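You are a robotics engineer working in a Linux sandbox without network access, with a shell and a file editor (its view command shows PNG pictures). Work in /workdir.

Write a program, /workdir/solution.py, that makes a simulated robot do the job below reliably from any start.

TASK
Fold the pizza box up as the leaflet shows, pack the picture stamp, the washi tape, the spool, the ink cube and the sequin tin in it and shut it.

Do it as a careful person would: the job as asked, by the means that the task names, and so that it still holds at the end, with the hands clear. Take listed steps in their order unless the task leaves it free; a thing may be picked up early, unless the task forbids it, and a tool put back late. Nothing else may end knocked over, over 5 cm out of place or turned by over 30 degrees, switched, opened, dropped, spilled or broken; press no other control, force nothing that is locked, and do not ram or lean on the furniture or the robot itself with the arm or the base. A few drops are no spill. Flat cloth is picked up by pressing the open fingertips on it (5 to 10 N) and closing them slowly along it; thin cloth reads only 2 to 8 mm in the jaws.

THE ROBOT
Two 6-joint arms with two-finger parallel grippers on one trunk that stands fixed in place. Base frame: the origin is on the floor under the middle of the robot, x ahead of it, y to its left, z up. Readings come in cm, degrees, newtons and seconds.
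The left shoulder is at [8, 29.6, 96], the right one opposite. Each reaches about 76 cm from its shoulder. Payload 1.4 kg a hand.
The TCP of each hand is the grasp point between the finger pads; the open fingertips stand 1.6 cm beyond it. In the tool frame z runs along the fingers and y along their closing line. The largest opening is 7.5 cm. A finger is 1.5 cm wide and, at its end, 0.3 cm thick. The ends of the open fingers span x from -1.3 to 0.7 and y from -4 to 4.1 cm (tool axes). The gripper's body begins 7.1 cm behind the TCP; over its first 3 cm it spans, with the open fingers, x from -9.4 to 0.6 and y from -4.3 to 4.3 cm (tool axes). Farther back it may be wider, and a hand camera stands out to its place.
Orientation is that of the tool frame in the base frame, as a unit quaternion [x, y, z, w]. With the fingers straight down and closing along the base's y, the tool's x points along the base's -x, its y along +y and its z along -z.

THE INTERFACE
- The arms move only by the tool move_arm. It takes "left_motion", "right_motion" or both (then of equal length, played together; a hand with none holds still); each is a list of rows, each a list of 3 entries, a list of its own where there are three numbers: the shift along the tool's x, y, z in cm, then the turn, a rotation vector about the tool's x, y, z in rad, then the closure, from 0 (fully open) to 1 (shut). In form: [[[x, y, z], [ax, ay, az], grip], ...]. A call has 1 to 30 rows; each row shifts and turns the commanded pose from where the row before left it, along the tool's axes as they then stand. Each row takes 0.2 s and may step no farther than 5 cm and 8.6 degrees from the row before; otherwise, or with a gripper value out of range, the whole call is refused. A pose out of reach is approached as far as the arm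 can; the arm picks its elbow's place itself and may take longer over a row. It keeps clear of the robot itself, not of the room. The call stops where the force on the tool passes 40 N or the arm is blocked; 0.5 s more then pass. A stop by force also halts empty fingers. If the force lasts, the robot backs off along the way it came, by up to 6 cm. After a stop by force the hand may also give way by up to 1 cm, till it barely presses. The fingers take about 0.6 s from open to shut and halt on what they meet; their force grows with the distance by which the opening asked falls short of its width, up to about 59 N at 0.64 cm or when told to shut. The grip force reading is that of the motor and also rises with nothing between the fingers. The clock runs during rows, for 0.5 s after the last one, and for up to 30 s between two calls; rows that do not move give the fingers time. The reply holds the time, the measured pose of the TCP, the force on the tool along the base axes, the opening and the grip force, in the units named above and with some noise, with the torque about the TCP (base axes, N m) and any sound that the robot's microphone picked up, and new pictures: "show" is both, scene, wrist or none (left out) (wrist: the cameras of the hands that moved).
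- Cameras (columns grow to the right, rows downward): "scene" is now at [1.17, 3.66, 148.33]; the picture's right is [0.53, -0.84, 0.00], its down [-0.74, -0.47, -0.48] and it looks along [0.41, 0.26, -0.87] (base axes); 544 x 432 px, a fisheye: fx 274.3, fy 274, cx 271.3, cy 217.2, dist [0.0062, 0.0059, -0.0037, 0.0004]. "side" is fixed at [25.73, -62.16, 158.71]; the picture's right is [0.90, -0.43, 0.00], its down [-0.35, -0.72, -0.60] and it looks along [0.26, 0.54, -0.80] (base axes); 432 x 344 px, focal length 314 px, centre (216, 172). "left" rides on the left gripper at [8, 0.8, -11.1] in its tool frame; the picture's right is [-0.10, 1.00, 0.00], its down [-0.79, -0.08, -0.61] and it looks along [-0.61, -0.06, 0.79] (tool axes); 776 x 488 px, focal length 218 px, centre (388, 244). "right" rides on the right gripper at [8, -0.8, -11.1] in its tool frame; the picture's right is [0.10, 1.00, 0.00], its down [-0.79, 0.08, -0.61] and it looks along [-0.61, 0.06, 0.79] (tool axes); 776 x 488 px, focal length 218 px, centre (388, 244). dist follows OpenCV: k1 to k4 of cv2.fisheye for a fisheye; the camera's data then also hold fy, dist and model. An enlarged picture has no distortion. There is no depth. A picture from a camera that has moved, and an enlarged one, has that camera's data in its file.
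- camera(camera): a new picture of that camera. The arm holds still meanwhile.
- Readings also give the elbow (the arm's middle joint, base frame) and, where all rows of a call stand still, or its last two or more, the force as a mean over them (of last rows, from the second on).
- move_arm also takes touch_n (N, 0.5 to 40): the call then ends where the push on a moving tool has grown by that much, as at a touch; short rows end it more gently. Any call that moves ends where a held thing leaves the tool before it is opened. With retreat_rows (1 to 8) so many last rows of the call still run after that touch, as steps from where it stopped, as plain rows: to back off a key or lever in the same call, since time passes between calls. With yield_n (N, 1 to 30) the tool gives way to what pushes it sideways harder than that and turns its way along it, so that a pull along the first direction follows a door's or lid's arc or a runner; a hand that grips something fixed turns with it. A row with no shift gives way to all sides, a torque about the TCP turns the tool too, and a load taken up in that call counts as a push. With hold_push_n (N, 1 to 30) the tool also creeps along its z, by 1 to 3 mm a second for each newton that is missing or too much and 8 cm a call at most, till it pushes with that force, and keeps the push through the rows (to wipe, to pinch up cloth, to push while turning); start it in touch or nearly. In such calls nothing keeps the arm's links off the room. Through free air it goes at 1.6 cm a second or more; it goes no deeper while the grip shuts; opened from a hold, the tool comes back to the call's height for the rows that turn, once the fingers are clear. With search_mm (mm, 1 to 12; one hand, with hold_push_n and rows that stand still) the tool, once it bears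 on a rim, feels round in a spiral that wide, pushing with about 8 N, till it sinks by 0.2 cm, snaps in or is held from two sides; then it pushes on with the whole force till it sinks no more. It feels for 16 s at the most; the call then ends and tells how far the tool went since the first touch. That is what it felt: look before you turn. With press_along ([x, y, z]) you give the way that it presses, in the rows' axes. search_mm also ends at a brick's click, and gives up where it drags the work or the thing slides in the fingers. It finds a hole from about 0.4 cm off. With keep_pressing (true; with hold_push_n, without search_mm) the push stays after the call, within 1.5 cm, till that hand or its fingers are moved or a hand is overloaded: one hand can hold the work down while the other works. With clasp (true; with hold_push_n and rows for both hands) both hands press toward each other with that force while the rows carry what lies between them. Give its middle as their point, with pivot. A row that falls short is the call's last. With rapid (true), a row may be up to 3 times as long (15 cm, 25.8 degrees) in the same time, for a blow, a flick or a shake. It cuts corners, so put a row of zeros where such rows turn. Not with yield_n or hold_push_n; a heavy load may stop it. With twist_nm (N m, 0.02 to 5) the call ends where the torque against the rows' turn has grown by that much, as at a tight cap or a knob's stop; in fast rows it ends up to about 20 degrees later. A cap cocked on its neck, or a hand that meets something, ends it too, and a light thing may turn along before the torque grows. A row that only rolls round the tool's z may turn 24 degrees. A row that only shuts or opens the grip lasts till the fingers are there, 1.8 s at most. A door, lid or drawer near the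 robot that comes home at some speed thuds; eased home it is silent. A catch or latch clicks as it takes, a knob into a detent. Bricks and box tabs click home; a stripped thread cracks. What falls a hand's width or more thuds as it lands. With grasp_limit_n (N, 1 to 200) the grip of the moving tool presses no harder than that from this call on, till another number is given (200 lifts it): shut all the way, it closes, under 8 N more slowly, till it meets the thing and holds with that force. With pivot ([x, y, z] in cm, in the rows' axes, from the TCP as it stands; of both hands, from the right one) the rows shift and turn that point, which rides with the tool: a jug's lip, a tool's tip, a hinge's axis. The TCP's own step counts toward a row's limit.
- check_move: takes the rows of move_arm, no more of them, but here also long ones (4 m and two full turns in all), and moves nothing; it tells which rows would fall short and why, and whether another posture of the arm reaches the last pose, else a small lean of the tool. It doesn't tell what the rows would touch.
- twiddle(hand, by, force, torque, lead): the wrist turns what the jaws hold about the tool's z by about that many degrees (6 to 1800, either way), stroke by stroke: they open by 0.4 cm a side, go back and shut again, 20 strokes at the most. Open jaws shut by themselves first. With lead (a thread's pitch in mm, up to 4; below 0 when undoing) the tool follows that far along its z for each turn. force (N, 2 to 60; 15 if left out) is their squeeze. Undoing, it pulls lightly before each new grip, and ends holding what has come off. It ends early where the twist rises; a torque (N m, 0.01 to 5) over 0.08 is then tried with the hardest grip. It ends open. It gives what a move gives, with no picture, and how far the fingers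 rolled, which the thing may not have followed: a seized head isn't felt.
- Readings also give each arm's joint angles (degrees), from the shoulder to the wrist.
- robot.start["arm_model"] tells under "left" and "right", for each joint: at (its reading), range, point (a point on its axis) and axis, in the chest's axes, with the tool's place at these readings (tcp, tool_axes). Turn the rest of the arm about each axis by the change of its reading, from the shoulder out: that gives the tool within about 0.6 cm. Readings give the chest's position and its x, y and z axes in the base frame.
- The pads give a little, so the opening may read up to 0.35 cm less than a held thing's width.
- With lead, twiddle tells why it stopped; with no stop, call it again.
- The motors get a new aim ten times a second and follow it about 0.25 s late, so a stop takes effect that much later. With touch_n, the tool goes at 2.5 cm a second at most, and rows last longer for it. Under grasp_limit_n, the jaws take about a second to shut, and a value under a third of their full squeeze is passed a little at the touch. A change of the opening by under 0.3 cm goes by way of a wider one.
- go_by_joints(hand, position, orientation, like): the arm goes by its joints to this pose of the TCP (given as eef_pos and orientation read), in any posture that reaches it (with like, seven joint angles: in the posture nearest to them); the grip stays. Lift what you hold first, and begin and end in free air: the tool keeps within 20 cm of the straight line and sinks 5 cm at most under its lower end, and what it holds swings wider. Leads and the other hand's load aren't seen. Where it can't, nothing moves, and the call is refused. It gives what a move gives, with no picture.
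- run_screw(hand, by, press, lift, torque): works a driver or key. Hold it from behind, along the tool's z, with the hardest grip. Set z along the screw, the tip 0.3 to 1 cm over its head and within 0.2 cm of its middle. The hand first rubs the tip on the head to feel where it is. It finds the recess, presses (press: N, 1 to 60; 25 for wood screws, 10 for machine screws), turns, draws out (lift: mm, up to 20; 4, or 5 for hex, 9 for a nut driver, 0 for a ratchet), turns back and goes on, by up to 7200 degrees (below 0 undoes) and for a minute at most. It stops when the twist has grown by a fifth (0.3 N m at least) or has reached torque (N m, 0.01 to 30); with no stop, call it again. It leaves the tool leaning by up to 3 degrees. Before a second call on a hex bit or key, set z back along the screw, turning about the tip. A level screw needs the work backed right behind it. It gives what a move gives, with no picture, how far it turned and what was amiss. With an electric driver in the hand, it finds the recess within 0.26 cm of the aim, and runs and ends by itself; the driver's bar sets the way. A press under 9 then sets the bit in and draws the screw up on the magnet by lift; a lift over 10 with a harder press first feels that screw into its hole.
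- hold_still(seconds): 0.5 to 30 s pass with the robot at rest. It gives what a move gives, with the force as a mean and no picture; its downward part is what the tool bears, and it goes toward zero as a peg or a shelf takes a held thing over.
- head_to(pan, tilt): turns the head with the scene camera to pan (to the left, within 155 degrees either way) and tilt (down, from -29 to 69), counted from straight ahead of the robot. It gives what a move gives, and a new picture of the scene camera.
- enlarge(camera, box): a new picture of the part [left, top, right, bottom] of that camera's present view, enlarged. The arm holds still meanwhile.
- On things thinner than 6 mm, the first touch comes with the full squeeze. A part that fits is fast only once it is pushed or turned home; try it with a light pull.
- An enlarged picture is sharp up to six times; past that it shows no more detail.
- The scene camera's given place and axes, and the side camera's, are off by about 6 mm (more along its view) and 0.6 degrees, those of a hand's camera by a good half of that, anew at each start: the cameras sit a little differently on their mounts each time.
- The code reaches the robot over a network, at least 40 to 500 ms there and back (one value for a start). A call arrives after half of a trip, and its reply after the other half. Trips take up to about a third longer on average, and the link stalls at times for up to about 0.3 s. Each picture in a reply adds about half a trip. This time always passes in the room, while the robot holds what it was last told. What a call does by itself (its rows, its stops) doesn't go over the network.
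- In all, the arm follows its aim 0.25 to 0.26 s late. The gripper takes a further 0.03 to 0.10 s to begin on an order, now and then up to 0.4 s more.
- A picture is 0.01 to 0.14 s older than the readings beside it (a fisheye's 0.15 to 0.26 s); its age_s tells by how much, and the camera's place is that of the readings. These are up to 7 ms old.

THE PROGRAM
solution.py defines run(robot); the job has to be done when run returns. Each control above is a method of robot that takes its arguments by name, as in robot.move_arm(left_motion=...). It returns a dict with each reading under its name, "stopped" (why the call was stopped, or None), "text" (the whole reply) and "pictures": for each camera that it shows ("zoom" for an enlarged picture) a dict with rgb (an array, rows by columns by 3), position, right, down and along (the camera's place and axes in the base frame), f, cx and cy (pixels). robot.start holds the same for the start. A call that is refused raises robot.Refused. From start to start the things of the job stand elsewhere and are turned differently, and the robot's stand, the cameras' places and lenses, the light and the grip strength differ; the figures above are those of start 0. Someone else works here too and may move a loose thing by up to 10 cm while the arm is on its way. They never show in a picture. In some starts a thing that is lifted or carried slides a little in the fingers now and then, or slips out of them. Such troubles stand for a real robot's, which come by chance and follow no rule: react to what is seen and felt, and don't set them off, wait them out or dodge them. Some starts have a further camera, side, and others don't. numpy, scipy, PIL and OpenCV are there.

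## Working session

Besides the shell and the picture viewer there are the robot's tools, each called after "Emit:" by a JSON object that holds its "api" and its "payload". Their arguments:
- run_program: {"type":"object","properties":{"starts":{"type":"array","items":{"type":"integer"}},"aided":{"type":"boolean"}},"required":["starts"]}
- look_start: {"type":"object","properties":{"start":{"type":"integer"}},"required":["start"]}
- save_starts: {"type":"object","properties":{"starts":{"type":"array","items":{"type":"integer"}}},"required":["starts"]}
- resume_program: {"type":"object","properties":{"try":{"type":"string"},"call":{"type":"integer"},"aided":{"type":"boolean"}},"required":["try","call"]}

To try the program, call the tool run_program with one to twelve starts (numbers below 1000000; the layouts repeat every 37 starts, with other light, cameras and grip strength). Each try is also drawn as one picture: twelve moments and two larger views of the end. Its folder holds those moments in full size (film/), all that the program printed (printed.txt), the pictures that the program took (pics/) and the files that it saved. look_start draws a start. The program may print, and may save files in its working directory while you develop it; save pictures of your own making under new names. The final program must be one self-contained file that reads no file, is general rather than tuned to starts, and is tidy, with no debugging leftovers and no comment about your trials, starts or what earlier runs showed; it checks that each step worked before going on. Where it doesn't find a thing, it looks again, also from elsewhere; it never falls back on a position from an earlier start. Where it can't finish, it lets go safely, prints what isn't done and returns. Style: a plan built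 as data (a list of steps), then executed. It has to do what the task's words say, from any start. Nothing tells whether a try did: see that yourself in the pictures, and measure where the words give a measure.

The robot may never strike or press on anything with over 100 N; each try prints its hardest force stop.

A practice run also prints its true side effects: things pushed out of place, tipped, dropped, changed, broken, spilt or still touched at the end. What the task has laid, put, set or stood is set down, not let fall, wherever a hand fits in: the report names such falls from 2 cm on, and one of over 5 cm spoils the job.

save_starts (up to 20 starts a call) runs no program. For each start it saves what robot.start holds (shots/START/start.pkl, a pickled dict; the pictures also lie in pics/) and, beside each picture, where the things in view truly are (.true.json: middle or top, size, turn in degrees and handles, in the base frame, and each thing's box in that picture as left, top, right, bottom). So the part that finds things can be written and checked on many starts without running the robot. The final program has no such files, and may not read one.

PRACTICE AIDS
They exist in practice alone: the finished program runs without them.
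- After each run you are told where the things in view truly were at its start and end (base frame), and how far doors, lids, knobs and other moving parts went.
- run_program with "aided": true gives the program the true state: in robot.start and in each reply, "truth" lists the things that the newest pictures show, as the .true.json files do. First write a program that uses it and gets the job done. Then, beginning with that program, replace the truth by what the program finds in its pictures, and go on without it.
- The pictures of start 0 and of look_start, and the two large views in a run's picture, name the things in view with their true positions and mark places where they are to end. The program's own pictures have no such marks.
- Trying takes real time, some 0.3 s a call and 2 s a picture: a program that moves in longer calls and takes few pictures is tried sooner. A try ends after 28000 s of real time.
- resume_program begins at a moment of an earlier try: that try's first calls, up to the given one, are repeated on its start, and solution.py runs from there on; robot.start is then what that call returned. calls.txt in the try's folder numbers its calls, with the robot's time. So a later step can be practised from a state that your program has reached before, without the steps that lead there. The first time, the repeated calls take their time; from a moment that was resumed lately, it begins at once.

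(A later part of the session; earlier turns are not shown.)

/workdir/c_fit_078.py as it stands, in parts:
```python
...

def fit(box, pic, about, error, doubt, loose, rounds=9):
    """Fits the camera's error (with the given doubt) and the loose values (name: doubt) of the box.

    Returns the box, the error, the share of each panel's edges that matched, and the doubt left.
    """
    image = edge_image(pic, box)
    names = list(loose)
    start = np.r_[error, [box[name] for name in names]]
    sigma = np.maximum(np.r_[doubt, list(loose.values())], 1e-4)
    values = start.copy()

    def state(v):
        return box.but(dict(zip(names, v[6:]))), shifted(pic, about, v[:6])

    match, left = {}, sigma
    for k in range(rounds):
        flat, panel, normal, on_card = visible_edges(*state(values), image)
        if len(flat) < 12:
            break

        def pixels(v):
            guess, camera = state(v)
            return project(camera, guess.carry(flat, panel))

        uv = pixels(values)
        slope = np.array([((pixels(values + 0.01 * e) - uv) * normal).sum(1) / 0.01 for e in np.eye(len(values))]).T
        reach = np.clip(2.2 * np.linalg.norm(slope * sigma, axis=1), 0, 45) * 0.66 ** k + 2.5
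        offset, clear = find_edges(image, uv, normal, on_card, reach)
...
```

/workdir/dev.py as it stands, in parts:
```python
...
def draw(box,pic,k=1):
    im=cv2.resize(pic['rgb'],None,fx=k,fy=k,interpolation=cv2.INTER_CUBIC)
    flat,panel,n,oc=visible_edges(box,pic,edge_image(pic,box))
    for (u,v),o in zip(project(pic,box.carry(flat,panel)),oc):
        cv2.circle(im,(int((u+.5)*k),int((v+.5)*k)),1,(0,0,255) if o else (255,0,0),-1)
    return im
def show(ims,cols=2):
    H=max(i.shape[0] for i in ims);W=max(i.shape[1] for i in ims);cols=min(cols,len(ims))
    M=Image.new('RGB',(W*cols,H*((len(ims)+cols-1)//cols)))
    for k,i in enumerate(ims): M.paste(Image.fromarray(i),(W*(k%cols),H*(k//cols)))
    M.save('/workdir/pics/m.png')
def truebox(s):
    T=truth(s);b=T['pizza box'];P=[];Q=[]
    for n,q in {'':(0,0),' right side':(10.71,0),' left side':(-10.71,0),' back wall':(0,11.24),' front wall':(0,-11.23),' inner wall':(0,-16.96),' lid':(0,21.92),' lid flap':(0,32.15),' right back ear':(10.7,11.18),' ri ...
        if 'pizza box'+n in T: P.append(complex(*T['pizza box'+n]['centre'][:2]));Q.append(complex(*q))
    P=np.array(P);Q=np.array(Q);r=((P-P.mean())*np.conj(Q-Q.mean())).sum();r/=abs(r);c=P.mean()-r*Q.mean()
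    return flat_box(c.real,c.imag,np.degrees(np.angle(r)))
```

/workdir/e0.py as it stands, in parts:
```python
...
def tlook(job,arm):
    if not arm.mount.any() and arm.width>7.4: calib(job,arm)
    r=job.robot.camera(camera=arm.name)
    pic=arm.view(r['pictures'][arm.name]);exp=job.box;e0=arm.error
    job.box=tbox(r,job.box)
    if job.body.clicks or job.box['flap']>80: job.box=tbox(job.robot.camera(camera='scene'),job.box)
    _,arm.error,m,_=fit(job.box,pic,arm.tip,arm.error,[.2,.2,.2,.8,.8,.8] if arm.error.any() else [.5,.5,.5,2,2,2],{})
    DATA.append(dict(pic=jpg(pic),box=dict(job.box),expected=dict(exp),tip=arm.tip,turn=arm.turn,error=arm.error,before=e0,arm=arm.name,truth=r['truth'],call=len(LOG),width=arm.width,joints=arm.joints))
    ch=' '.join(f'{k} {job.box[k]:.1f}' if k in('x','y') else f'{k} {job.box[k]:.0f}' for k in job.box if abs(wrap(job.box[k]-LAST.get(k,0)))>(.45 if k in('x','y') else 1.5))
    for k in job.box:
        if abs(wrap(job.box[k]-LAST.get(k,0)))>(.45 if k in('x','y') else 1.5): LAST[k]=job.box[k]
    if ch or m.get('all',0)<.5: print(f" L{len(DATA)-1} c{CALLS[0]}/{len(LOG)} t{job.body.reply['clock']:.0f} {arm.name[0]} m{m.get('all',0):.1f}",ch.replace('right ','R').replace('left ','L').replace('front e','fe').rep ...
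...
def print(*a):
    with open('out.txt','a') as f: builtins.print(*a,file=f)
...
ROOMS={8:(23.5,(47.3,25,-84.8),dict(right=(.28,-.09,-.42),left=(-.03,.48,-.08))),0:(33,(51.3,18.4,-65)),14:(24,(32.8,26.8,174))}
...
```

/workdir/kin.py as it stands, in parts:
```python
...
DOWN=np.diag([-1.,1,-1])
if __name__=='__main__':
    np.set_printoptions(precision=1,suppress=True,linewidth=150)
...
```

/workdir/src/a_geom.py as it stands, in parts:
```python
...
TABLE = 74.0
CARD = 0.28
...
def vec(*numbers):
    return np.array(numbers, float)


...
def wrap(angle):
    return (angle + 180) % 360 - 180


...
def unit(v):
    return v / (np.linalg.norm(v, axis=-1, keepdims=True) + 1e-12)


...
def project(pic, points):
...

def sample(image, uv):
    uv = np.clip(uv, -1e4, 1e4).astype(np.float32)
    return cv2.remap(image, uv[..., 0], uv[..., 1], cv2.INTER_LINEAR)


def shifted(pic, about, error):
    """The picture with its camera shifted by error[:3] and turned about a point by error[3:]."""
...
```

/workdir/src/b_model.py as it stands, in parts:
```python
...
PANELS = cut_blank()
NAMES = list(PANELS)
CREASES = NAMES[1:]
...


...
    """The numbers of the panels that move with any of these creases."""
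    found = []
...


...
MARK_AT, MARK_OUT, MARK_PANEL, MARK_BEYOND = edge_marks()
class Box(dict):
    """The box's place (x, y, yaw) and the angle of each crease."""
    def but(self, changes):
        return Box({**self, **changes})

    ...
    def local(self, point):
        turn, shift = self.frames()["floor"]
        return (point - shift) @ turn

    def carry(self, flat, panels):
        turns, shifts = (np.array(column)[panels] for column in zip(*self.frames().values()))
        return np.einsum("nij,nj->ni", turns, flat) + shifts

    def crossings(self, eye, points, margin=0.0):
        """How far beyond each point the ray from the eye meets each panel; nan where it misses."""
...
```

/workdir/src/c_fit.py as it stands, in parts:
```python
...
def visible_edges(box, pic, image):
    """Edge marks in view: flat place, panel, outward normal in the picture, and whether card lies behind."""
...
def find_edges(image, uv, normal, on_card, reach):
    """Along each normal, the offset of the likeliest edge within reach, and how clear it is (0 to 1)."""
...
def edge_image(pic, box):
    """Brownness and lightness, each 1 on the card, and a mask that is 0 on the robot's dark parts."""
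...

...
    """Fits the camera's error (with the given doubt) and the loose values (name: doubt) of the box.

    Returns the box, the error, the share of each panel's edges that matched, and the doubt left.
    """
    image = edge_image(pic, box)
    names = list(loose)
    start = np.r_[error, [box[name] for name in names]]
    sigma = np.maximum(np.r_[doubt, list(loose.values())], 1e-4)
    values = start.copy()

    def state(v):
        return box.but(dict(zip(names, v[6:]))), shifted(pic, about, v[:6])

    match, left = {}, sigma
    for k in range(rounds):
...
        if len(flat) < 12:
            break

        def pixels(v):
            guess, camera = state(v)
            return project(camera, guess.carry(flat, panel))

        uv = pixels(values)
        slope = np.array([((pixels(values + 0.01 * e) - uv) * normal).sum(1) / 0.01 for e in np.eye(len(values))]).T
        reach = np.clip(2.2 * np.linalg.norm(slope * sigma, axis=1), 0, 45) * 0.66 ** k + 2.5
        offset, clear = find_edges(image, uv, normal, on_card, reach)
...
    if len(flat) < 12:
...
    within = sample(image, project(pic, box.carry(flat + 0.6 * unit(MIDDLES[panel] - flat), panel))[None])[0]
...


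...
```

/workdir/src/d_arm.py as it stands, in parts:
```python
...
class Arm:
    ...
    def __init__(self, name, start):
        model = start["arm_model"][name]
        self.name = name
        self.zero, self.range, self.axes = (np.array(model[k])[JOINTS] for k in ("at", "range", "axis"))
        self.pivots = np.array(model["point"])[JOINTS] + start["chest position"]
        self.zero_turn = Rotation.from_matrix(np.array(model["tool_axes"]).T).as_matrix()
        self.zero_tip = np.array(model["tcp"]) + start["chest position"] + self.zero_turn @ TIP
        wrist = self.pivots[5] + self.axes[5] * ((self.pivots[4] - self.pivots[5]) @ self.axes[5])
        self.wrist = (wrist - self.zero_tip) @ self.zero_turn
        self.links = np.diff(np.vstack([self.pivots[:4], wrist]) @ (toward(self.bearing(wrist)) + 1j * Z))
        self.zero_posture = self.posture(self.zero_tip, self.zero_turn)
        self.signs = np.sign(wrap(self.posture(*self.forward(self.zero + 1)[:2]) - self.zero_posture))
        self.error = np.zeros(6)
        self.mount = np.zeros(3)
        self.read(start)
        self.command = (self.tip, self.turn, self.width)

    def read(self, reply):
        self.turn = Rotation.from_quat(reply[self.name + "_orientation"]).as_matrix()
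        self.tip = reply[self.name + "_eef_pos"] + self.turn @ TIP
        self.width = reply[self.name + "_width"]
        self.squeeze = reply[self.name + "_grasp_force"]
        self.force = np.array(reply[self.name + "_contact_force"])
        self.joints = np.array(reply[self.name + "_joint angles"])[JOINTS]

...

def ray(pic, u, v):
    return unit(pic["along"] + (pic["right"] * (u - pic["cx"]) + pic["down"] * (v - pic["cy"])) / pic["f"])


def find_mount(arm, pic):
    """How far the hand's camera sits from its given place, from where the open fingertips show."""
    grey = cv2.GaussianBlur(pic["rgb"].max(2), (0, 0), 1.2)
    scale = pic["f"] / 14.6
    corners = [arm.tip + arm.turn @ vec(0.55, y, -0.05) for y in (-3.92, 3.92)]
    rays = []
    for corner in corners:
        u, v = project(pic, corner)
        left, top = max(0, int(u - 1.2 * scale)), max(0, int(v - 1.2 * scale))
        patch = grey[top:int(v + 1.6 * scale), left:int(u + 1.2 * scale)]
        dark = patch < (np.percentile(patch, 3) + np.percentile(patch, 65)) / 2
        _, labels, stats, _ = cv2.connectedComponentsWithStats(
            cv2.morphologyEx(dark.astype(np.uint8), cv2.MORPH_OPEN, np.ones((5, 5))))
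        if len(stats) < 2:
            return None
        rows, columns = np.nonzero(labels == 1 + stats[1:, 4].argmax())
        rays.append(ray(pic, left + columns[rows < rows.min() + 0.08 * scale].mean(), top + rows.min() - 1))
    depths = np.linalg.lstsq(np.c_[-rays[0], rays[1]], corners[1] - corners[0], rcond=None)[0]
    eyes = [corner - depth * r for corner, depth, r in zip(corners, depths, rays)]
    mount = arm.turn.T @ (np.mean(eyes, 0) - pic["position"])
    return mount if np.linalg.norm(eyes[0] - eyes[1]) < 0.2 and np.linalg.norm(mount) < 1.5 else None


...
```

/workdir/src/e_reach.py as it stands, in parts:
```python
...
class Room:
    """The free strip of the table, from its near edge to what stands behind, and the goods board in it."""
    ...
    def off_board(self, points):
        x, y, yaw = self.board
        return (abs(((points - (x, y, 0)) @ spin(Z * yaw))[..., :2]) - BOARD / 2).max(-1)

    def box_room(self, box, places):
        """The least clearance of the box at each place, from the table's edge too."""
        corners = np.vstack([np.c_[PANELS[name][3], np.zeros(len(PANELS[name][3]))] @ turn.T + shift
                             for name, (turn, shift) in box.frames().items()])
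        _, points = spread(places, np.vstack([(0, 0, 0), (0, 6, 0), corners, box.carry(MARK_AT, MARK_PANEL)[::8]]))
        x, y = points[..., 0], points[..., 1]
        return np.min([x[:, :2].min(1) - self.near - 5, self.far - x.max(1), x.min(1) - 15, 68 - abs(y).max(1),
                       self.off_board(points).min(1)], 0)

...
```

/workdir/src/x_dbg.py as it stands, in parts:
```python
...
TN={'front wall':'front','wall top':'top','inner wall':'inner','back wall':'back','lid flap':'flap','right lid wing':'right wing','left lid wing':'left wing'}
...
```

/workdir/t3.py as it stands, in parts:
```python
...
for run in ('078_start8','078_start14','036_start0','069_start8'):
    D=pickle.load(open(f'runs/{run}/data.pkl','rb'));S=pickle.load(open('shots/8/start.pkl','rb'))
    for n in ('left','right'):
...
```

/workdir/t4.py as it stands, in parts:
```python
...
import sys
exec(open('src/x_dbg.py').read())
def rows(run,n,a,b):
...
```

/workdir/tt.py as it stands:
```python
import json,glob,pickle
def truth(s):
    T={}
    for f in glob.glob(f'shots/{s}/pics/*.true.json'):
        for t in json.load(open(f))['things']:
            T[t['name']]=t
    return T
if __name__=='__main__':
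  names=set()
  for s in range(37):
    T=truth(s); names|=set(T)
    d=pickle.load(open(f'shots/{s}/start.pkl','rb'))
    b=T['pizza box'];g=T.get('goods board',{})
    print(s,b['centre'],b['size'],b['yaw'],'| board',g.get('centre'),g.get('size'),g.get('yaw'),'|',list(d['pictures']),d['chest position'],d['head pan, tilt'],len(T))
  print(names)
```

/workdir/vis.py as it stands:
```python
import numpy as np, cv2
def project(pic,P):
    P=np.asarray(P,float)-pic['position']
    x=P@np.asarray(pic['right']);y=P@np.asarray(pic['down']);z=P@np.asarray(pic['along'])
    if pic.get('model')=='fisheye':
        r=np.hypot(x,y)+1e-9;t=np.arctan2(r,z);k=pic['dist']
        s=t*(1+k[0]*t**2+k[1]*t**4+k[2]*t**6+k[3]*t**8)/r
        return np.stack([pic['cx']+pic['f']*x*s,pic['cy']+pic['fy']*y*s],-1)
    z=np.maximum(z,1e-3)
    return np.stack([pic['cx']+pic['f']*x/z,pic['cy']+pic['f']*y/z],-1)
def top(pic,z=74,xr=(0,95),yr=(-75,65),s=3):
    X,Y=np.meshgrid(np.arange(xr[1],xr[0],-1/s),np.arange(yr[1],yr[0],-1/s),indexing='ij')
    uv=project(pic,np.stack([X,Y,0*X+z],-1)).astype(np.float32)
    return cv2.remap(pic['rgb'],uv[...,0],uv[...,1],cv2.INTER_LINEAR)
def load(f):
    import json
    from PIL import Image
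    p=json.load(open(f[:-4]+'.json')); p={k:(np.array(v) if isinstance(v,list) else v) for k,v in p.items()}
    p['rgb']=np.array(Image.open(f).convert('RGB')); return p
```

```bash
cd /workdir
cp src/c_fit.py c_fit_078.py
cat >> src/c_fit.py <<'E'

def evidence(box, pic, image):
    """How well the picture bears the box out: clear edges count for it, missing edges and card against it."""
    flat, panel, normal, on_card = visible_edges(box, pic, image)
    if len(flat) < 12:
        return -50.0
    uv = project(pic, box.carry(flat, panel))
    clear = find_edges(image, uv, normal, on_card, np.full(len(uv), 2.5))[1]
    within = sample(image, project(pic, box.carry(flat - 0.6 * unit(MARK_MIDDLE[panel] - flat) * -1, panel))[None])[0]
    crowd = (np.linalg.norm(uv[:, None] - uv, axis=-1) < 4).sum(1)
    return float(((clear - 0.4 - ((within[:, 0] < 0.15) & (within[:, 2] > 0.5))) / crowd).sum())


def scan(box, pic, image, name, low, high, doubt):
    """The angle of one crease that the picture bears out best, given the doubt about its present value."""
    step = {"back": 1.2, "lid": 1.5, "front": 2.2}.get(name, 3.5)
    angles = box[name] + step * np.arange((low - box[name]) // step, (high - box[name]) // step + 1)
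    return max(angles, key=lambda angle: evidence(box.but({name: angle}), pic, image)
               - 2 * np.log1p(((angle - box[name]) / doubt) ** 2))


def search(box, pic, image, reach, swivel):
    """The place within reach at which the box's outline lies on the most edges."""
    flat, panel, _, on_card = visible_edges(box, pic, image)
    points = box.but({"x": 0, "y": 0, "yaw": 0}).carry(MARK_AT, MARK_PANEL)[MARK_BEYOND < 0][::2]
    return box


def read_box(box, pic, about, error, doubt, loose, spans):
    """Fits the box to a picture. Creases that may lie anywhere in a span, or that fit badly, are searched for."""
    image = edge_image(pic, box)
    box, found, match, _ = fit(box, pic, about, error, doubt, loose, 6, spans)
    camera = shifted(pic, about, found)
    for name in CREASES:
        if name in spans:
            box = box.but({name: scan(box, camera, image, name, *spans[name], 25)})
    box, found, match, left = fit(box, pic, about, found, doubt, {**loose, "x": 0.3, "y": 0.3, "yaw": 1}, 6)
    return box, found, match, left

E
python3 - <<'E'
s=open('/workdir/src/c_fit.py').read()
s=s.replace("def fit(box, pic, about, error, doubt, loose, rounds=9):","def fit(box, pic, about, error, doubt, loose, rounds=9, unknown=()):")
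s=s.replace("""        flat, panel, normal, on_card = visible_edges(*state(values), image)
        if len(flat) < 12:
            break
""","""        edges = visible_edges(*state(values), image)
        flat, panel, normal, on_card = (column[~np.isin(edges[1], hanging_on(unknown))] for column in edges)
        if len(flat) < 12:
            break
""")
s=s.replace("flat - 0.6 * unit(MARK_MIDDLE[panel] - flat) * -1","flat + 0.6 * unit(MIDDLES[panel] - flat)")
open('/workdir/src/c_fit.py','w').write(s)
s=open('/workdir/src/b_model.py').read()
s=s.replace("""CREASES = NAMES[1:]
""","""CREASES = NAMES[1:]
MIDDLES = np.array([(*outline.mean(0), CARD / 2) for *_, outline in PANELS.values()])


def hanging_on(creases):
    \"\"\"The numbers of the panels that move with any of these creases.\"\"\"
    found = []
    for name in NAMES:
        if name in creases or PANELS[name][0] in found:
            found.append(name)
    return [NAMES.index(name) for name in found]
""")
open('/workdir/src/b_model.py','w').write(s)
E
cat > ev.py <<'E'
from dev import *
import sys
from multiprocessing import Pool
exec(open('src/x_dbg.py').read())
cv2.setNumThreads(1)
def known(d): return {TN.get(n,n):t['now'] for t in d['truth'] if 'now' in t for n in [t['name'].replace('pizza box','').strip()]}
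def cases(run,sel=None):
    D=pickle.load(open(f'runs/{run}/data.pkl','rb'))
    return [(run,i,D[i-1],D[i]) for i in range(1,len(D)) if sel is None or i in sel]
def one(c):
    run,i,p,d=c;pic=dict(d['pic'],rgb=cv2.imdecode(d['pic']['rgb'],1))
    exp=Box(d['expected']);prev=p['box'];T=Box(d['box']);K=known(d)
    ch=[k for k in CREASES if abs(exp[k]-prev[k])>.01 or abs(T[k]-exp[k])>8]
    spans={k:(min(exp[k],prev[k],T[k])-20,max(exp[k],prev[k],T[k])+25) for k in ch}
    moved=bool(ch) or abs(exp['x']-T['x'])+abs(exp['y']-T['y'])>.3 or exp['x']!=prev['x']
    loose={**dict(zip(('x','y','yaw'),(1,1,2.5) if moved else (.2,.2,.4))),**{k:3 if k in ch else 1.5 for k in CREASES}}
    t=time.time()
    box,e,m,left=read_box(exp,pic,d['tip'],d['before'],[.2,.2,.2,.7,.7,.35] if d['before'].any() else [.7,.7,.6,3,3,2],loose,spans)
    rel=box.local(d['tip']+e[:3])-T.local(d['tip']+d['error'][:3]);dy=wrap(box['yaw']-e[5]-T['yaw']+d['error'][5])
    err={k:box[k]-K[k] for k in K}
    return run,i,rel,dy,err,ch,m,time.time()-t,(box,e),{k:(exp[k],K[k],left[k]) for k in K}
if __name__=='__main__':
    if sys.argv[1]=='v':
        ims=[]
        for a in sys.argv[2:]:
            run,i=a.split(':');c=cases(run,[int(i)])[0];r=one(c);d=c[3]
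            ims.append(draw(r[8][0],shifted(dict(d['pic'],rgb=cv2.imdecode(d['pic']['rgb'],1)),d['tip'],r[8][1]))[0:360,110:670])
        show(ims,2)
    else:
        R=Pool(2).map(one,[c for run in sys.argv[1:] for c in cases(run)])
        for run,i,rel,dy,err,ch,m,t,_,K in R:
            bad={k:v for k,v in err.items() if abs(v)>3.5}
            if bad or abs(rel).max()>.35 or abs(dy)>1.5 or m.get('all',0)<.5:
                print(f"{run}:{i}",rel.round(1),f"{dy:.0f} m{m.get('all',0):.1f}",*[f"{k}{'*'*(k in ch)} {K[k][0]:.0f}>{K[k][1]:.0f} err {v:.0f} m{m.get(k,-1):.1f};" for k,v in bad.items()])
        print(len(R),'rel',np.median([abs(r[2]) for r in R],0),'t',np.mean([r[7] for r in R]))
        print(*[f"{k} {np.median(v):.1f}/{np.percentile(abs(np.array(v)),85):.1f};" for k in CREASES for v in [[r[4][k] for r in R if k in r[4] and k in r[5]]] if v])
E
export OMP_NUM_THREADS=1 OPENBLAS_NUM_THREADS=1; time python3 ev.py 078_start8 078_start14 069_start8 036_start0 075_start8 054_start8 | cut -c1-200
```

```text
078_start8:14 [-0.5  0.1 -0.4] -1 m0.8 right side* 88>88 err 5 m0.9; right back ear* 0>-13 err 16 m0.7;
078_start8:16 [ 3.6  3.5 -0.1] 15 m0.2 left front ear 0>-6 err 6 m0.5; left side* 88>56 err 29 m0.2;
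078_start8:18 [ 3.9  3.5 -0.1] 17 m0.2 left side* 88>56 err 32 m0.2;
078_start8:22 [ 0.1 -0.1  0.1] 0 m0.8 left back ear* 77>78 err 4 m0.7;
078_start8:28 [0.  0.  0.1] -0 m0.9 right back ear* 77>76 err 4 m0.8;
078_start8:32 [-0.6  0.4 -1.2] -0 m0.5 left front ear* 77>-42 err 116 m0.5;
078_start8:34 [-0.7  0.4 -0.9] 0 m0.5 left front ear* 77>-42 err 116 m0.3;
078_start8:36 [ 0.1 -0.   0.1] -0 m0.7 left front ear* 77>-43 err 112 m0.2;
078_start8:38 [ 0.1 -0.   0. ] -0 m0.7 left front ear* 77>-43 err 119 m0.4;
078_start8:40 [ 0.1 -0.   0. ] -0 m0.7 left front ear* 77>-42 err 119 m0.4;
078_start14:11 [-1.1  0.1 -1.6] -0 m0.6 right side 70>70 err 11 m0.9;
078_start14:13 [-0.4 -0.1 -0.2] -0 m0.8 right front ear* 0>-20 err 26 m0.6; right side* 88>90 err 4 m0.8; right back ear* 0>-20 err 13 m0.2;
078_start14:15 [0.2 0.1 0. ] 0 m0.9 left back ear* -1>-14 err 8 m0.8;
078_start14:17 [ 0.1 -0.   0.1] 0 m0.8 left back ear* 77>77 err 4 m0.6;
078_start14:33 [ 0.   0.1 -0.1] -0 m0.9 inner* 14>-0 err 5 m1.0;
078_start14:43 [ 0.1 -0.  -0.1] -0 m0.9 top 9>9 err -4 m0.5;
078_start14:44 [-0.3  0.   0. ] 1 m0.7 inner* 107>9 err 96 m0.4; top* 70>12 err 55 m0.6; right front ear* 90>79 err 12 m0.5;
078_start14:46 [0.1 0.4 0. ] -0 m0.7 inner* 107>8 err 102 m0.4; right front ear* 90>77 err 11 m0.8; top* 70>11 err 72 m0.6;
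078_start14:47 [-0.   0.4  0. ] 0 m0.6 inner* 107>8 err 99 m0.3; right front ear* 90>76 err 16 m0.2; top* 70>11 err 76 m0.4;
078_start14:48 [0.1 0.2 0.1] -0 m0.6 inner* 107>8 err 99 m0.3; top* 70>11 err 80 m0.4;
078_start14:49 [ 0.1  0.3 -0. ] -0 m0.7 inner* 107>8 err 99 m0.3; top* 70>11 err 80 m0.6;
078_start14:50 [ 0.1  0.3 -0. ] -0 m0.7 inner* 107>8 err 99 m0.3; right front ear* 90>74 err 14 m0.9; top* 70>11 err 76 m0.5;
078_start14:51 [ 0.1  0.2 -0. ] -0 m0.7 inner* 107>8 err 102 m0.4; top* 70>11 err 76 m0.5;
069_start8:3 [ 0.  -0.1  0. ] 0 m0.6 left wing* 81>19 err 6 m1.0;
069_start8:5 [0.2 0.2 0.1] 1 m0.6 left wing* 85>19 err 6 m1.0;
069_start8:13 [-0.6  0.1  0. ] -2 m0.8 right wing* 89>84 err 12 m0.6;
069_start8:19 [ 0.1 -0.  -0. ] 0 m0.8 flap* 99>103 err 5 m0.6;
036_start0:14 [ 1.3 -1.1 -0.9] -0 m0.7 left side* 84>81 err 16 m0.9;
036_start0:16 [ 0.1 -0.   0.2] 0 m0.9 left back ear* 78>75 err 4 m0.6;
036_start0:18 [-0.   0.1 -0.1] -0 m0.9 right side 80>80 err 6 m0.9;
036_start0:19 [-0.  -0.1  0.1] 0 m1.0 right back ear* 78>79 err 5 m0.9;
036_start0:21 [-0. -0. -0.] 0 m0.9 right front ear* 78>77 err -5 m0.6;
036_start0:23 [-0.8 -0.1  0.1] -8 m0.2
036_start0:35 [ 0.  -0.1  0. ] 0 m0.9 inner* 95>92 err -4 m1.0;
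036_start0:37 [-0.7  0.1 -0.6] 0 m0.7 front* 14>10 err 5 m0.4; right side 82>81 err 8 m0.4;
036_start0:38 [-0.7  0.1 -0.4] 1 m0.7 front* 20>16 err 5 m0.4; right side 81>81 err 6 m0.5;
036_start0:39 [-0.8  0.1 -0.5] 0 m0.7 front* 24>23 err 4 m0.4; right side 81>81 err 9 m0.6;
036_start0:40 [-0.8  0.2 -0.6] 0 m0.7 right side 81>81 err 8 m0.5;
036_start0:41 [-0.8  0.1 -0.4] 0 m0.7 right side 81>80 err 7 m0.5;
036_start0:42 [-0.4  0.  -0.2] 0 m0.8
036_start0:43 [-1.   0.2 -0.7] 0 m0.6 front* 32>31 err 4 m0.5; right side 80>78 err 11 m0.5;
036_start0:44 [-1.   1.5 -0.9] 0 m0.7 front* 38>38 err 22 m0.0; right side 78>77 err 12 m0.5;
036_start0:45 [-1.2  1.4 -1.1] 1 m0.7 inner* 92>75 err -17 m0.5; front* 52>55 err 18 m0.0; right side 77>76 err 13 m0.5;
036_start0:47 [-1.2  5.1  0. ] -0 m0.6 top* 90>2 err 39 m0.6; front* 90>24 err 96 m0.6; right front ear* 90>78 err 9 m0.4; left front ear* 90>76 err 37 m0.5; right side* 90>78 err 13 m0.6; left side* 
036_start0:48 [-1.4  0.3 -0.5] 1 m0.5 inner* 90>93 err 5 m0.3; top* 90>4 err 90 m0.7; front* 90>30 err 58 m0.2; right front ear* 90>78 err 7 m0.5; right side* 90>78 err 18 m0.8; left side* 90>78 err -
036_start0:49 [-1.4  0.5 -0.6] 1 m0.5 inner* 90>93 err 11 m0.4; top* 90>4 err 83 m0.4; front* 90>30 err 53 m0.4; right front ear* 90>78 err 12 m0.8; right side* 90>78 err 17 m0.8; left side* 90>78 err
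036_start0:50 [-1.4  0.3 -0.4] 1 m0.5 top* 90>4 err 83 m0.5; front* 90>29 err 57 m0.2; right front ear* 90>78 err 11 m0.8; right side* 90>78 err 17 m0.7; left side* 90>78 err -11 m0.5;
075_start8:4 [ 0.1 -0.1 -0. ] -0 m0.7 left front ear 90>90 err 4 m0.6;
075_start8:6 [-0.2 -0.3 -0.4] 2 m0.6 right side 90>90 err 7 m0.3;
075_start8:10 [ 0.1  0.6 -0.2] -0 m0.5 lid* 3>-1 err 4 m0.9;
075_start8:13 [ -0.4 -14.5   0.3] 3 m0.3 lid* 90>14 err 81 m0.1; flap* 103>135 err -39 m0.2; back* 90>84 err -21 m0.0;
054_start8:4 [-0.4 -0.1 -0.2] 0 m0.8 right side* 88>90 err 4 m0.7; right front ear* -1>-20 err 19 m0.2; right back ear* -1>-20 err 5 m0.9;
054_start8:6 [ 0.7 -0.1 -0.5] -1 m0.8 left side* 88>89 err 8 m0.8; left front ear* -1>-14 err 17 m0.2; left back ear* -1>-15 err 21 m0.6;
054_start8:19 [-0.   0.1 -0.1] -0 m0.9 right front ear* 77>76 err 4 m0.9;
054_start8:27 [-0.3 -0.2 -0.3] -0 m0.8 inner* 90>19 err 85 m0.1; top* 90>42 err 58 m0.6; front* 90>52 err -6 m0.9; left front ear* 90>86 err -17 m0.6; right front ear* 90>86 err 4 m0.7;
054_start8:28 [-0.3 -0.2 -0.3] 0 m0.9 inner* 90>41 err -9 m0.8; top* 90>53 err 13 m1.0; front* 90>52 err -4 m1.0; left front ear* 90>86 err 16 m0.6; right front ear* 90>87 err 16 m0.5;
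054_start8:29 [-0.4 -0.3 -0.1] 0 m0.7 inner* 90>63 err 26 m0.4; top* 90>33 err 67 m0.4; front* 90>52 err 50 m0.3; left front ear* 90>86 err -7 m0.2; right front ear* 90>88 err 17 m0.4;
202 rel [0.05 0.06 0.06] t 0.5188781011222613
front 4.9/55.7; top 75.7/82.6; inner 2.3/98.7; back -20.6/20.6; lid 42.7/69.5; flap -0.5/18.6; right side -0.8/13.4; right front ear 8.7/15.9; right back ear 3.4/10.1; right wing -0.1/7.1; left side -
real	0m54.628s
user	1m37.680s
sys	0m5.755s
```

```bash
cd /workdir && python3 ev.py v 078_start8:14 078_start8:36 078_start14:11 036_start0:14 069_start8:13 036_start0:39
```

```text
(no output)
```

View /workdir/pics/m.png

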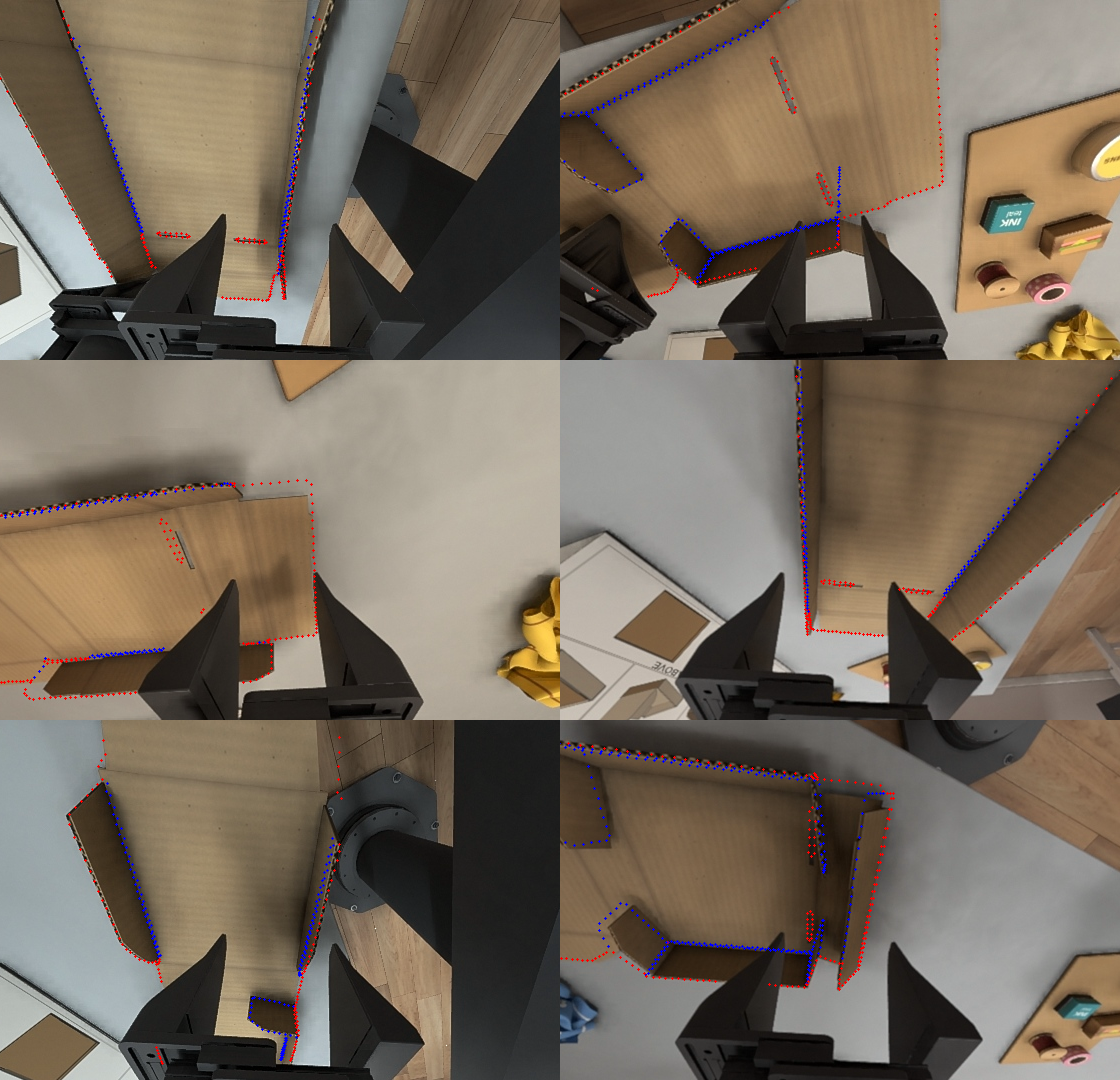

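```bash
cd /workdir && cat > src/c_fit.py <<'E'
# Fitting the box's edges to pictures.


class Sight:
    """A picture made ready for fitting: where it shows card, where the dark robot, and where any edge."""

    def __init__(self, pic, box, room=None):
        self.pic = pic
        self.logs = np.log(cv2.GaussianBlur(pic["rgb"].astype(np.float32), (0, 0), 0.7) + 10)
        warmth, light = self.logs[..., 0] - self.logs[..., 2], self.logs[..., 1]
        on_card = (self.outline(box, pic) > 0) & (warmth > 0.3)
        card, lit = (np.median(warmth[on_card]), np.percentile(light[on_card], 80)) if on_card.any() else (0.55, 5)
        self.brown = np.clip((warmth - card + 0.27) / 0.12, -1, 1)
        dark = ((self.brown < 0) & (light < lit - 0.65)).astype(np.uint8)
        self.free = 1 - cv2.dilate(cv2.erode(dark, np.ones((7, 7))), np.ones((13, 13))).astype(np.float32)
        self.gain = self.brown * self.free
        if room:
            rows, columns = np.indices(warmth.shape)[..., None]
            rays = ray(pic, columns, rows)
            points = pic["position"] + rays * (TABLE - pic["position"][2]) / np.minimum(rays[..., 2:], -1e-3)
            self.gain[~room.bare(points) & (self.gain > 0)] = 0

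    @staticmethod
    def outline(box, camera):
        """The pixels that the box covers."""
        mask = np.zeros(camera["rgb"].shape[:2], np.uint8)
        points = box.carry(np.vstack([MARK_AT + Z * CARD / 2, MARK_AT - Z * CARD / 2]), np.tile(MARK_PANEL, 2))
        uv = (project(camera, points) * 4).round().astype(np.int32)
        ahead = np.where((points - camera["position"]) @ camera["along"] > 1, np.tile(MARK_PANEL, 2), -1)
        for panel in set(ahead) - {-1}:
            cv2.fillConvexPoly(mask, cv2.convexHull(uv[ahead == panel]), 1, shift=2)
        return mask

    def marks(self, box, camera):
        """The edge marks in view: flat place, panel, normal in the picture, weight, and whether card lies beyond."""
        eye, middle = camera["position"], box.carry(MARK_AT, MARK_PANEL)
        face, cut = (((box.carry(MARK_AT + way, MARK_PANEL) - middle) * (eye - middle)).sum(1) for way in (Z, MARK_OUT))
        bend = np.array([0.0] + [box[name] for name in CREASES])[np.maximum(MARK_PANEL, MARK_BEYOND)]
        border, rim = np.sign(face)[:, None] * CARD / 2, MARK_BEYOND < 0
        mitre = np.where(rim, 0, np.tan(np.radians(bend.clip(-90, 90) / 2)))[:, None] * MARK_OUT
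        near, far = rim | (abs(bend) > 25), rim & (cut > 0)
        flat = np.vstack([(MARK_AT + border * (Z - mitre))[near], (MARK_AT - border * Z)[far]])
        out, panel = (np.concatenate([column[near], column[far]]) for column in (MARK_OUT, MARK_PANEL))
        points = box.carry(flat, panel)
        uv, ahead, inward = (project(camera, box.carry(flat + way, panel))
                             for way in (0, 0.1 * np.cross(Z, out), -0.1 * out))
        normal = unit((ahead - uv)[:, ::-1] * (1, -1))
        normal *= np.sign(((uv - inward) * normal).sum(1))[:, None]
        others = np.arange(len(NAMES)) != panel[:, None]
        hidden = ((box.crossings(eye, points, 0.05) < -0.3) & others).any(1)
        beside = points + 0.2 * (normal[:, :1] * camera["right"] + normal[:, 1:] * camera["down"])
        on_card = (~np.isnan(box.crossings(eye, beside, 0.1)) & others).any(1)
        on_card[:near.sum()] |= far[near]
        keep = ~hidden & ((points - eye) @ camera["along"] > 2) & (sample(self.free, uv[None])[0] > 0.99)
        crowd = np.exp(-((uv[keep, None] - uv[keep]) ** 2).sum(-1) / 60).sum(1)
        return flat[keep], panel[keep], normal[keep], 1 / crowd, on_card[keep]

    def profiles(self, uv, normal, on_card, reach):
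        """For each mark and each step along its normal, how much the picture looks like its edge (0 to 1)."""
        steps = np.arange(-reach - 3, reach + 4.0)[:, None]
        lines = [uv[:, None] + steps * normal[:, None] + k * normal[:, None, ::-1] * (1, -1) for k in (-3, -1, 1, 3)]
        logs = np.array([sample(self.logs, line) for line in lines])
        brown, free = (np.mean([sample(image, line) for line in lines], 0) for image in (self.brown, self.free))
        contrast = abs(logs[:, :, 4:-2] - logs[:, :, 2:-4]).max(-1).mean(0)
        edge = contrast ** 2 / (contrast ** 2 + 0.08 ** 2) * (0.7 + 0.3 * np.minimum(1, 2 * contrast))
        before, after = (brown[:, :-6] + brown[:, 1:-5]) / 2, (brown[:, 5:-1] + brown[:, 6:]) / 2
        suits = np.where(on_card[:, None], 0.45 + 0.3 * np.maximum(before, after), 0.5 + 0.3 * before - 0.2 * after)
        return edge * suits * (free[:, 3:-3] > 0.99)

    def evidence(self, box, camera):
        """How well the picture bears the box out: card and edges where it has them count for it, else against."""
        flat, panel, normal, weight, on_card = self.marks(box, camera)
        if len(flat) < 12:
            return -50.0, {}
        found = self.profiles(project(camera, box.carry(flat, panel)), normal, on_card, 2).max(1)
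        match = {NAMES[i]: np.average(found[panel == i] > 0.3, weights=weight[panel == i]) for i in set(panel)}
        match["all"] = np.average(found > 0.3, weights=weight)
        return 2.5 * weight @ (found - 0.33) + self.gain[self.outline(box, camera) > 0].sum() / 120, match


class Fit:
    """The box and the camera's error that explain a picture best, starting from what was known with its doubts."""

    def __init__(self, sight, box, about, error, doubt, loose):
        self.sight, self.base, self.about, self.names = sight, box, about, list(loose)
        self.known = np.r_[error, [box[name] for name in loose]]
        self.doubt = np.maximum(np.r_[doubt, list(loose.values())], 1e-3)
        self.values = self.known.copy()
        self.chance = np.random.default_rng(0)

    def state(self, values):
        return self.base.but(dict(zip(self.names, values[6:]))), shifted(self.sight.pic, self.about, values[:6])

    def surprise(self, values):
        return 5 * np.log1p(((values - self.known) / self.doubt) ** 2 / 9).sum(-1)

    def worth(self, values):
        return self.sight.evidence(*self.state(values))[0] - self.surprise(values)

    def settle(self, values, spread, without=()):
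        """Lets many guesses, spread around the values, slide onto the nearest edges, and returns the best."""
        marks = self.sight.marks(*self.state(values))
        flat, panel, normal, weight, on_card = (column[~np.isin(marks[1], hanging_on(without))] for column in marks)
        if len(flat) < 12:
            return values

        def pixels(guess):
            box, camera = self.state(guess)
            return project(camera, box.carry(flat, panel))

        uv, reach = pixels(values), 60 if spread > 0.5 else 16
        slope = np.array([((pixels(values + 0.01 * e) - uv) * normal).sum(1) / 0.01 for e in np.eye(len(values))])
        profiles = self.sight.profiles(uv, normal, on_card, reach).astype(np.float32)
        peaks = profiles * (profiles >= cv2.dilate(profiles, np.ones((1, 3))))
        steps, rows = np.arange(-reach, reach + 1), np.arange(len(uv))
        pairs = (slope[:, None] * slope).reshape(-1, len(uv))
        guesses = values + spread * self.doubt * self.chance.normal(size=(1500 if spread > 0.5 else 30, len(values)))
        guesses[0] = values
        for width, count in ((6, 80), (4, 40), (2.5, 12), (1.7, 1)):
            scores = peaks[:, None] * np.exp(-0.5 * ((steps[:, None] - steps) / width) ** 2, dtype=np.float32)
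            nearest = scores.argmax(2)
            for move in range(4):
                offsets = (guesses - values) @ slope
                peak = nearest[rows, (offsets + reach + 0.5).clip(0, 2 * reach).astype(int)]
                gaps = steps[peak] - offsets
                pull = weight * peaks[rows, peak] * np.exp(-0.5 * (gaps / width) ** 2)
                if move == 0:
                    best = np.argsort(self.surprise(guesses) - 2.5 * pull.sum(1))[:count]
                    guesses, gaps, pull = guesses[best], gaps[best], pull[best]
                pull *= 2.5 / width ** 2
                matrix = (pull @ pairs.T).reshape(-1, len(values), len(values)) + np.diag(self.doubt ** -2)
                drift = (pull * gaps) @ slope.T - (guesses - self.known) / self.doubt ** 2
                guesses = guesses + np.linalg.solve(matrix, drift[..., None])[..., 0]
        return guesses[0]

    def scan(self, values, name, low, high):
        """The values with that angle of one crease which is worth most."""
        index = 6 + self.names.index(name)
        step = {"back": 1.2, "lid": 1.5, "front": 2.2}.get(name, 3.5)
        guesses = [np.where(np.arange(len(values)) == index, angle, values) for angle in np.arange(low, high, step)]
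        return max([values, *guesses], key=self.worth)

    def solve(self, spans):
        """Finds the place first, then each crease that may lie anywhere in a span, then all together."""
        values = self.settle(self.values, 1.0, spans)
        for name in CREASES:
            if name in spans:
                values = self.scan(values, name, *spans[name])
        self.values = self.settle(self.settle(values, 0.3), 0.1)
        box, camera = self.state(self.values)
        return box, self.values[:6], self.sight.evidence(box, camera)[1]


E
python3 - <<'E'
s=open('/workdir/src/d_arm.py').read()
i=s.index("def ray(");j=s.index("def find_mount")
ray=s[i:j];open('/workdir/src/d_arm.py','w').write(s[:i]+s[j:])
s=open('/workdir/src/a_geom.py').read()
open('/workdir/src/a_geom.py','w').write(s.replace("def sample(",ray+"def sample("))
s=open('/workdir/src/e_reach.py').read()
s=s.replace('''    def box_room(self''','''    def bare(self, points):
        """Whether nothing but the table and the box can show at these points."""
        return (points[..., 0] > self.near + 2) & (points[..., 0] < self.far) & (self.off_board(points) > 2)

    def box_room(self''')
open('/workdir/src/e_reach.py','w').write(s)
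s=open('/workdir/dev.py').read()
s=s.replace("flat,panel,n,oc=visible_edges(box,pic,edge_image(pic,box))","flat,panel,n,_,oc=Sight(pic,box).marks(box,pic)")
open('/workdir/dev.py','w').write(s)
s=open('/workdir/ev.py').read()
s=s.replace("**{k:3 if k in ch else 1.5 for k in CREASES}}","**{k:15 if k in ch else 1.5 for k in CREASES}}")
s=s.replace("box,e,m,left=read_box(exp,pic,d['tip'],d['before'],[.2,.2,.2,.7,.7,.35] if d['before'].any() else [.7,.7,.6,3,3,2],loose,spans)",
"n=ROOMS[int(run.split('start')[1])];room=Room(n[0],n[0]+35,n[1])\n    box,e,m=Fit(Sight(pic,exp,room),exp,d['tip'],d['before'],[.2,.2,.2,.7,.7,.35] if d['before'].any() else [.7,.7,.6,3,3,2],loose).solve(spans)")
s=s.replace("(exp[k],K[k],left[k])","(exp[k],K[k])")
s=s.replace("def known(","ROOMS={8:(23.5,(47.3,25,-84.8)),0:(33,(51.3,18.4,-65)),14:(24,(32.8,26.8,174))}\ndef known(")
open('/workdir/ev.py','w').write(s)
E
export OMP_NUM_THREADS=1 OPENBLAS_NUM_THREADS=1; time python3 ev.py 078_start8 078_start14 069_start8 036_start0 075_start8 054_start8 | cut -c1-170
```

```text
078_start8:8 [-0.   0.  -0.1] -0 m1.0 left side* 21>18 err -4 m1.0;
078_start8:16 [ 6.2  0.7 -0. ] 5 m0.3 left front ear 0>-6 err 7 m0.0; left side* 88>56 err 25 m0.0;
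078_start8:18 [5.9 1.6 0.1] 5 m0.3 left side* 88>56 err 36 m0.0;
078_start8:32 [ 0.1 -0.1 -0.1] 0 m0.9 left front ear* 77>-42 err 128 m0.7;
078_start8:34 [ 0.  -0.1 -0.1] 0 m0.9 left front ear* 77>-42 err 129 m0.7;
078_start8:36 [ 0.1 -0.1 -0.1] -0 m0.9 left front ear* 77>-43 err 128 m0.7;
078_start8:38 [ 0.1 -0.1 -0.1] 0 m0.9 left front ear* 77>-43 err 129 m0.7;
078_start8:40 [ 0.1 -0.1 -0.1] -0 m0.9 left front ear* 77>-42 err 118 m0.5;
078_start14:15 [ 0.3 -0.   0.1] -0 m1.0 left side* 88>88 err 5 m1.0;
078_start14:31 [-0.   0.1  0. ] -0 m1.0 inner* 14>-1 err 4 m1.0;
078_start14:33 [0.  0.1 0.1] -0 m0.9 inner* 14>-0 err 5 m1.0;
078_start14:44 [0.3 0.2 0.3] 0 m0.9 inner* 107>9 err 103 m0.5; top* 70>12 err 58 m0.9;
078_start14:46 [-0.1  0.5 -0.2] -0 m0.9 inner* 107>8 err 103 m0.8; right front ear* 90>77 err 4 m1.0; top* 70>11 err 64 m0.7;
078_start14:47 [-0.1  0.4 -0.1] 0 m0.9 inner* 107>8 err 104 m0.7; right front ear* 90>76 err 4 m1.0; top* 70>11 err 60 m0.8;
078_start14:48 [-0.1  0.5 -0.2] -0 m0.9 inner* 107>8 err 100 m0.7; right front ear* 90>75 err 4 m0.9; top* 70>11 err 63 m0.6;
078_start14:49 [-0.2  0.5 -0.2] 0 m0.9 inner* 107>8 err 102 m0.7; right front ear* 90>74 err 4 m0.9; top* 70>11 err 62 m0.6;
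078_start14:50 [-0.2  0.4 -0.2] 0 m0.9 inner* 107>8 err 102 m0.7; right front ear* 90>74 err 4 m0.9; top* 70>11 err 61 m0.7;
078_start14:51 [-0.2  0.4 -0.2] 0 m0.9 inner* 107>8 err 103 m0.7; right front ear* 90>74 err 4 m0.9; top* 70>11 err 64 m0.7;
069_start8:3 [ 0.1 -0.   0.1] -0 m0.7 left wing* 81>19 err 9 m0.7;
036_start0:18 [-0.2  0.4 -0.1] -1 m0.9 right side 80>80 err 5 m0.7;
036_start0:23 [ 1.4 -0.2  0.4] -21 m0.3 left front ear* 78>62 err 5 m0.9;
036_start0:47 [0.1 5.6 0.1] 0 m0.6 inner* 90>92 err -23 m0.9; top* 90>2 err 60 m0.5; front* 90>24 err 57 m0.2; left front ear* 90>76 err 8 m0.7; left side* 90>78 err 4 m0
036_start0:48 [-0.   0.4 -0.1] 0 m0.9 top* 90>4 err 75 m1.0; front* 90>30 err -9 m0.8; right front ear* 90>78 err 5 m0.8; left front ear* 90>76 err 5 m1.0;
036_start0:49 [-0.   0.1  0. ] 0 m0.9 inner* 90>93 err -4 m0.8; top* 90>4 err 76 m0.6; front* 90>30 err -13 m0.9;
036_start0:50 [0.1 0.  0.1] 0 m1.0 inner* 90>92 err -31 m1.0; top* 90>4 err 35 m0.5; front* 90>29 err -5 m1.0; right front ear* 90>78 err 6 m1.0;
075_start8:10 [ 0.   0.6 -0. ] -1 m0.9
075_start8:13 [ -0.4 -13.8   0.3] 2 m0.2 lid* 90>14 err 64 m0.2; flap* 103>135 err -31 m0.5; back* 90>84 err 7 m0.0;
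054_start8:26 [0.4 0.1 0.3] -0 m0.9
054_start8:27 [-0.3  0.1 -0.3] -0 m0.9 inner* 90>19 err 111 m0.8; top* 90>42 err 6 m1.0;
054_start8:28 [-0.3 -0.1 -0.3] -0 m1.0 inner* 90>41 err 8 m1.0; left front ear* 90>86 err 4 m-1.0;
054_start8:29 [-0.3 -0.1 -0.4] 0 m0.9 inner* 90>63 err -9 m1.0; top* 90>33 err 12 m1.0; left front ear* 90>86 err 4 m-1.0;
202 rel [0.06 0.05 0.09] t 0.6229880115773418
front -0.1/7.2; top 61.0/65.0; inner 1.3/102.6; back 6.6/6.6; lid 32.7/54.9; flap -0.9/13.2; right side -0.2/1.6; right front ear 2.8/4.3; right back ear -0.0/1.9; right 
real	1m4.020s
user	2m3.928s
sys	0m2.157s
```

```bash
cd /workdir && cat > t5.py <<'E'
from ev import *
for run in ('078_start8','078_start14','036_start0','075_start8'):
  for arm in('left','right'):
    A=[];B=[];S=[]
    for _,i,p,d in cases(run)[10:42]if run[:3]!='075' else cases(run)[:9]:
        if d['arm']!=arm: continue
        pic=dict(d['pic'],rgb=cv2.imdecode(d['pic']['rgb'],1));T=Box(d['box']);s=Sight(pic,T);cam=shifted(pic,d['tip'],d['error'])
        flat,panel,n,w,oc=s.marks(T,cam);uv=project(cam,T.carry(flat,panel))
        def con(uv):
            steps=np.arange(-5,6.)[:,None]
            lines=[uv[:,None]+steps*n[:,None]+k*n[:,None,::-1]*(1,-1) for k in(-3,-1,1,3)]
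            L=np.array([sample(s.logs,l) for l in lines])
            return np.c_[abs(L[:,:,4:-2]-L[:,:,2:-4]).max(-1).mean(0).max(1),abs((L[:,:,4:-2]-L[:,:,2:-4])@vec(.4,.45,.15)).mean(0).max(1)]
        A.append(con(uv)[oc]);S.append(con(uv)[~oc]);u=uv+18*n;ok=(sample(s.brown,u[None])[0]>0)&oc;B.append(con(u)[ok])
    if A:
      for k in(0,1): print(run,arm,k,*[np.percentile(np.vstack(x)[:,k],[10,25,50,75]).round(3)*100 for x in(A,S,B)])
E
python3 t5.py | sed 's/  */ /g'
```

```text
078_start8 left 0 [12.4 19.7 30.8 50.5] [13.4 18.2 25.2 49.7] [1.8 2.4 3.2 5. ]
078_start8 left 1 [ 8.9 15. 24.6 39.6] [ 4.7 8.8 20.6 39.2] [1.3 1.8 2.5 3.8]
078_start8 right 0 [16.6 25.7 42.7 57.9] [14. 20.4 36.9 57.8] [1.9 2.4 3.3 5.1]
078_start8 right 1 [13.4 20.8 35.2 48.3] [ 6.2 11.1 28.5 48. ] [1.4 1.9 2.7 4.2]
078_start14 left 0 [13.4 28.7 47.4 69. ] [12.6 18.7 26.7 55. ] [1.7 2.4 3.5 5.9]
078_start14 left 1 [ 9.6 21.2 36.2 51.6] [ 4.7 7.7 16.8 41.7] [1.2 1.7 2.6 4.6]
078_start14 right 0 [18.9 28.6 44. 57.3] [12.9 17.3 27.8 49.3] [1.8 2.4 3.3 5. ]
078_start14 right 1 [13.7 22.1 33.3 42.9] [ 4.6 7.7 19.9 36.8] [1.3 1.8 2.5 4. ]
036_start0 right 0 [10.7 22.9 39.7 59.1] [12.8 17. 28.5 49.3] [1.7 2.3 3.3 5.6]
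036_start0 right 1 [ 8.6 17.9 31.3 46.8] [ 4.1 7.9 20.8 38. ] [1.2 1.7 2.5 4.5]
075_start8 left 0 [12.5 28.7 48.7 64.2] [15.1 29. 48.7 64.9] [1.9 3. 4.7 8. ]
075_start8 left 1 [ 9.8 22.5 37.7 49.7] [ 9.4 18.7 35.4 48.8] [1.3 2.2 3.7 6.3]
075_start8 right 0 [25.3 40.4 57.2 72.8] [19.4 36.2 59.9 82.2] [1.9 2.5 3.7 5.9]
075_start8 right 1 [19.7 33.1 45. 58.7] [10. 25.8 46.5 66.4] [1.3 1.9 2.9 5.1]
```

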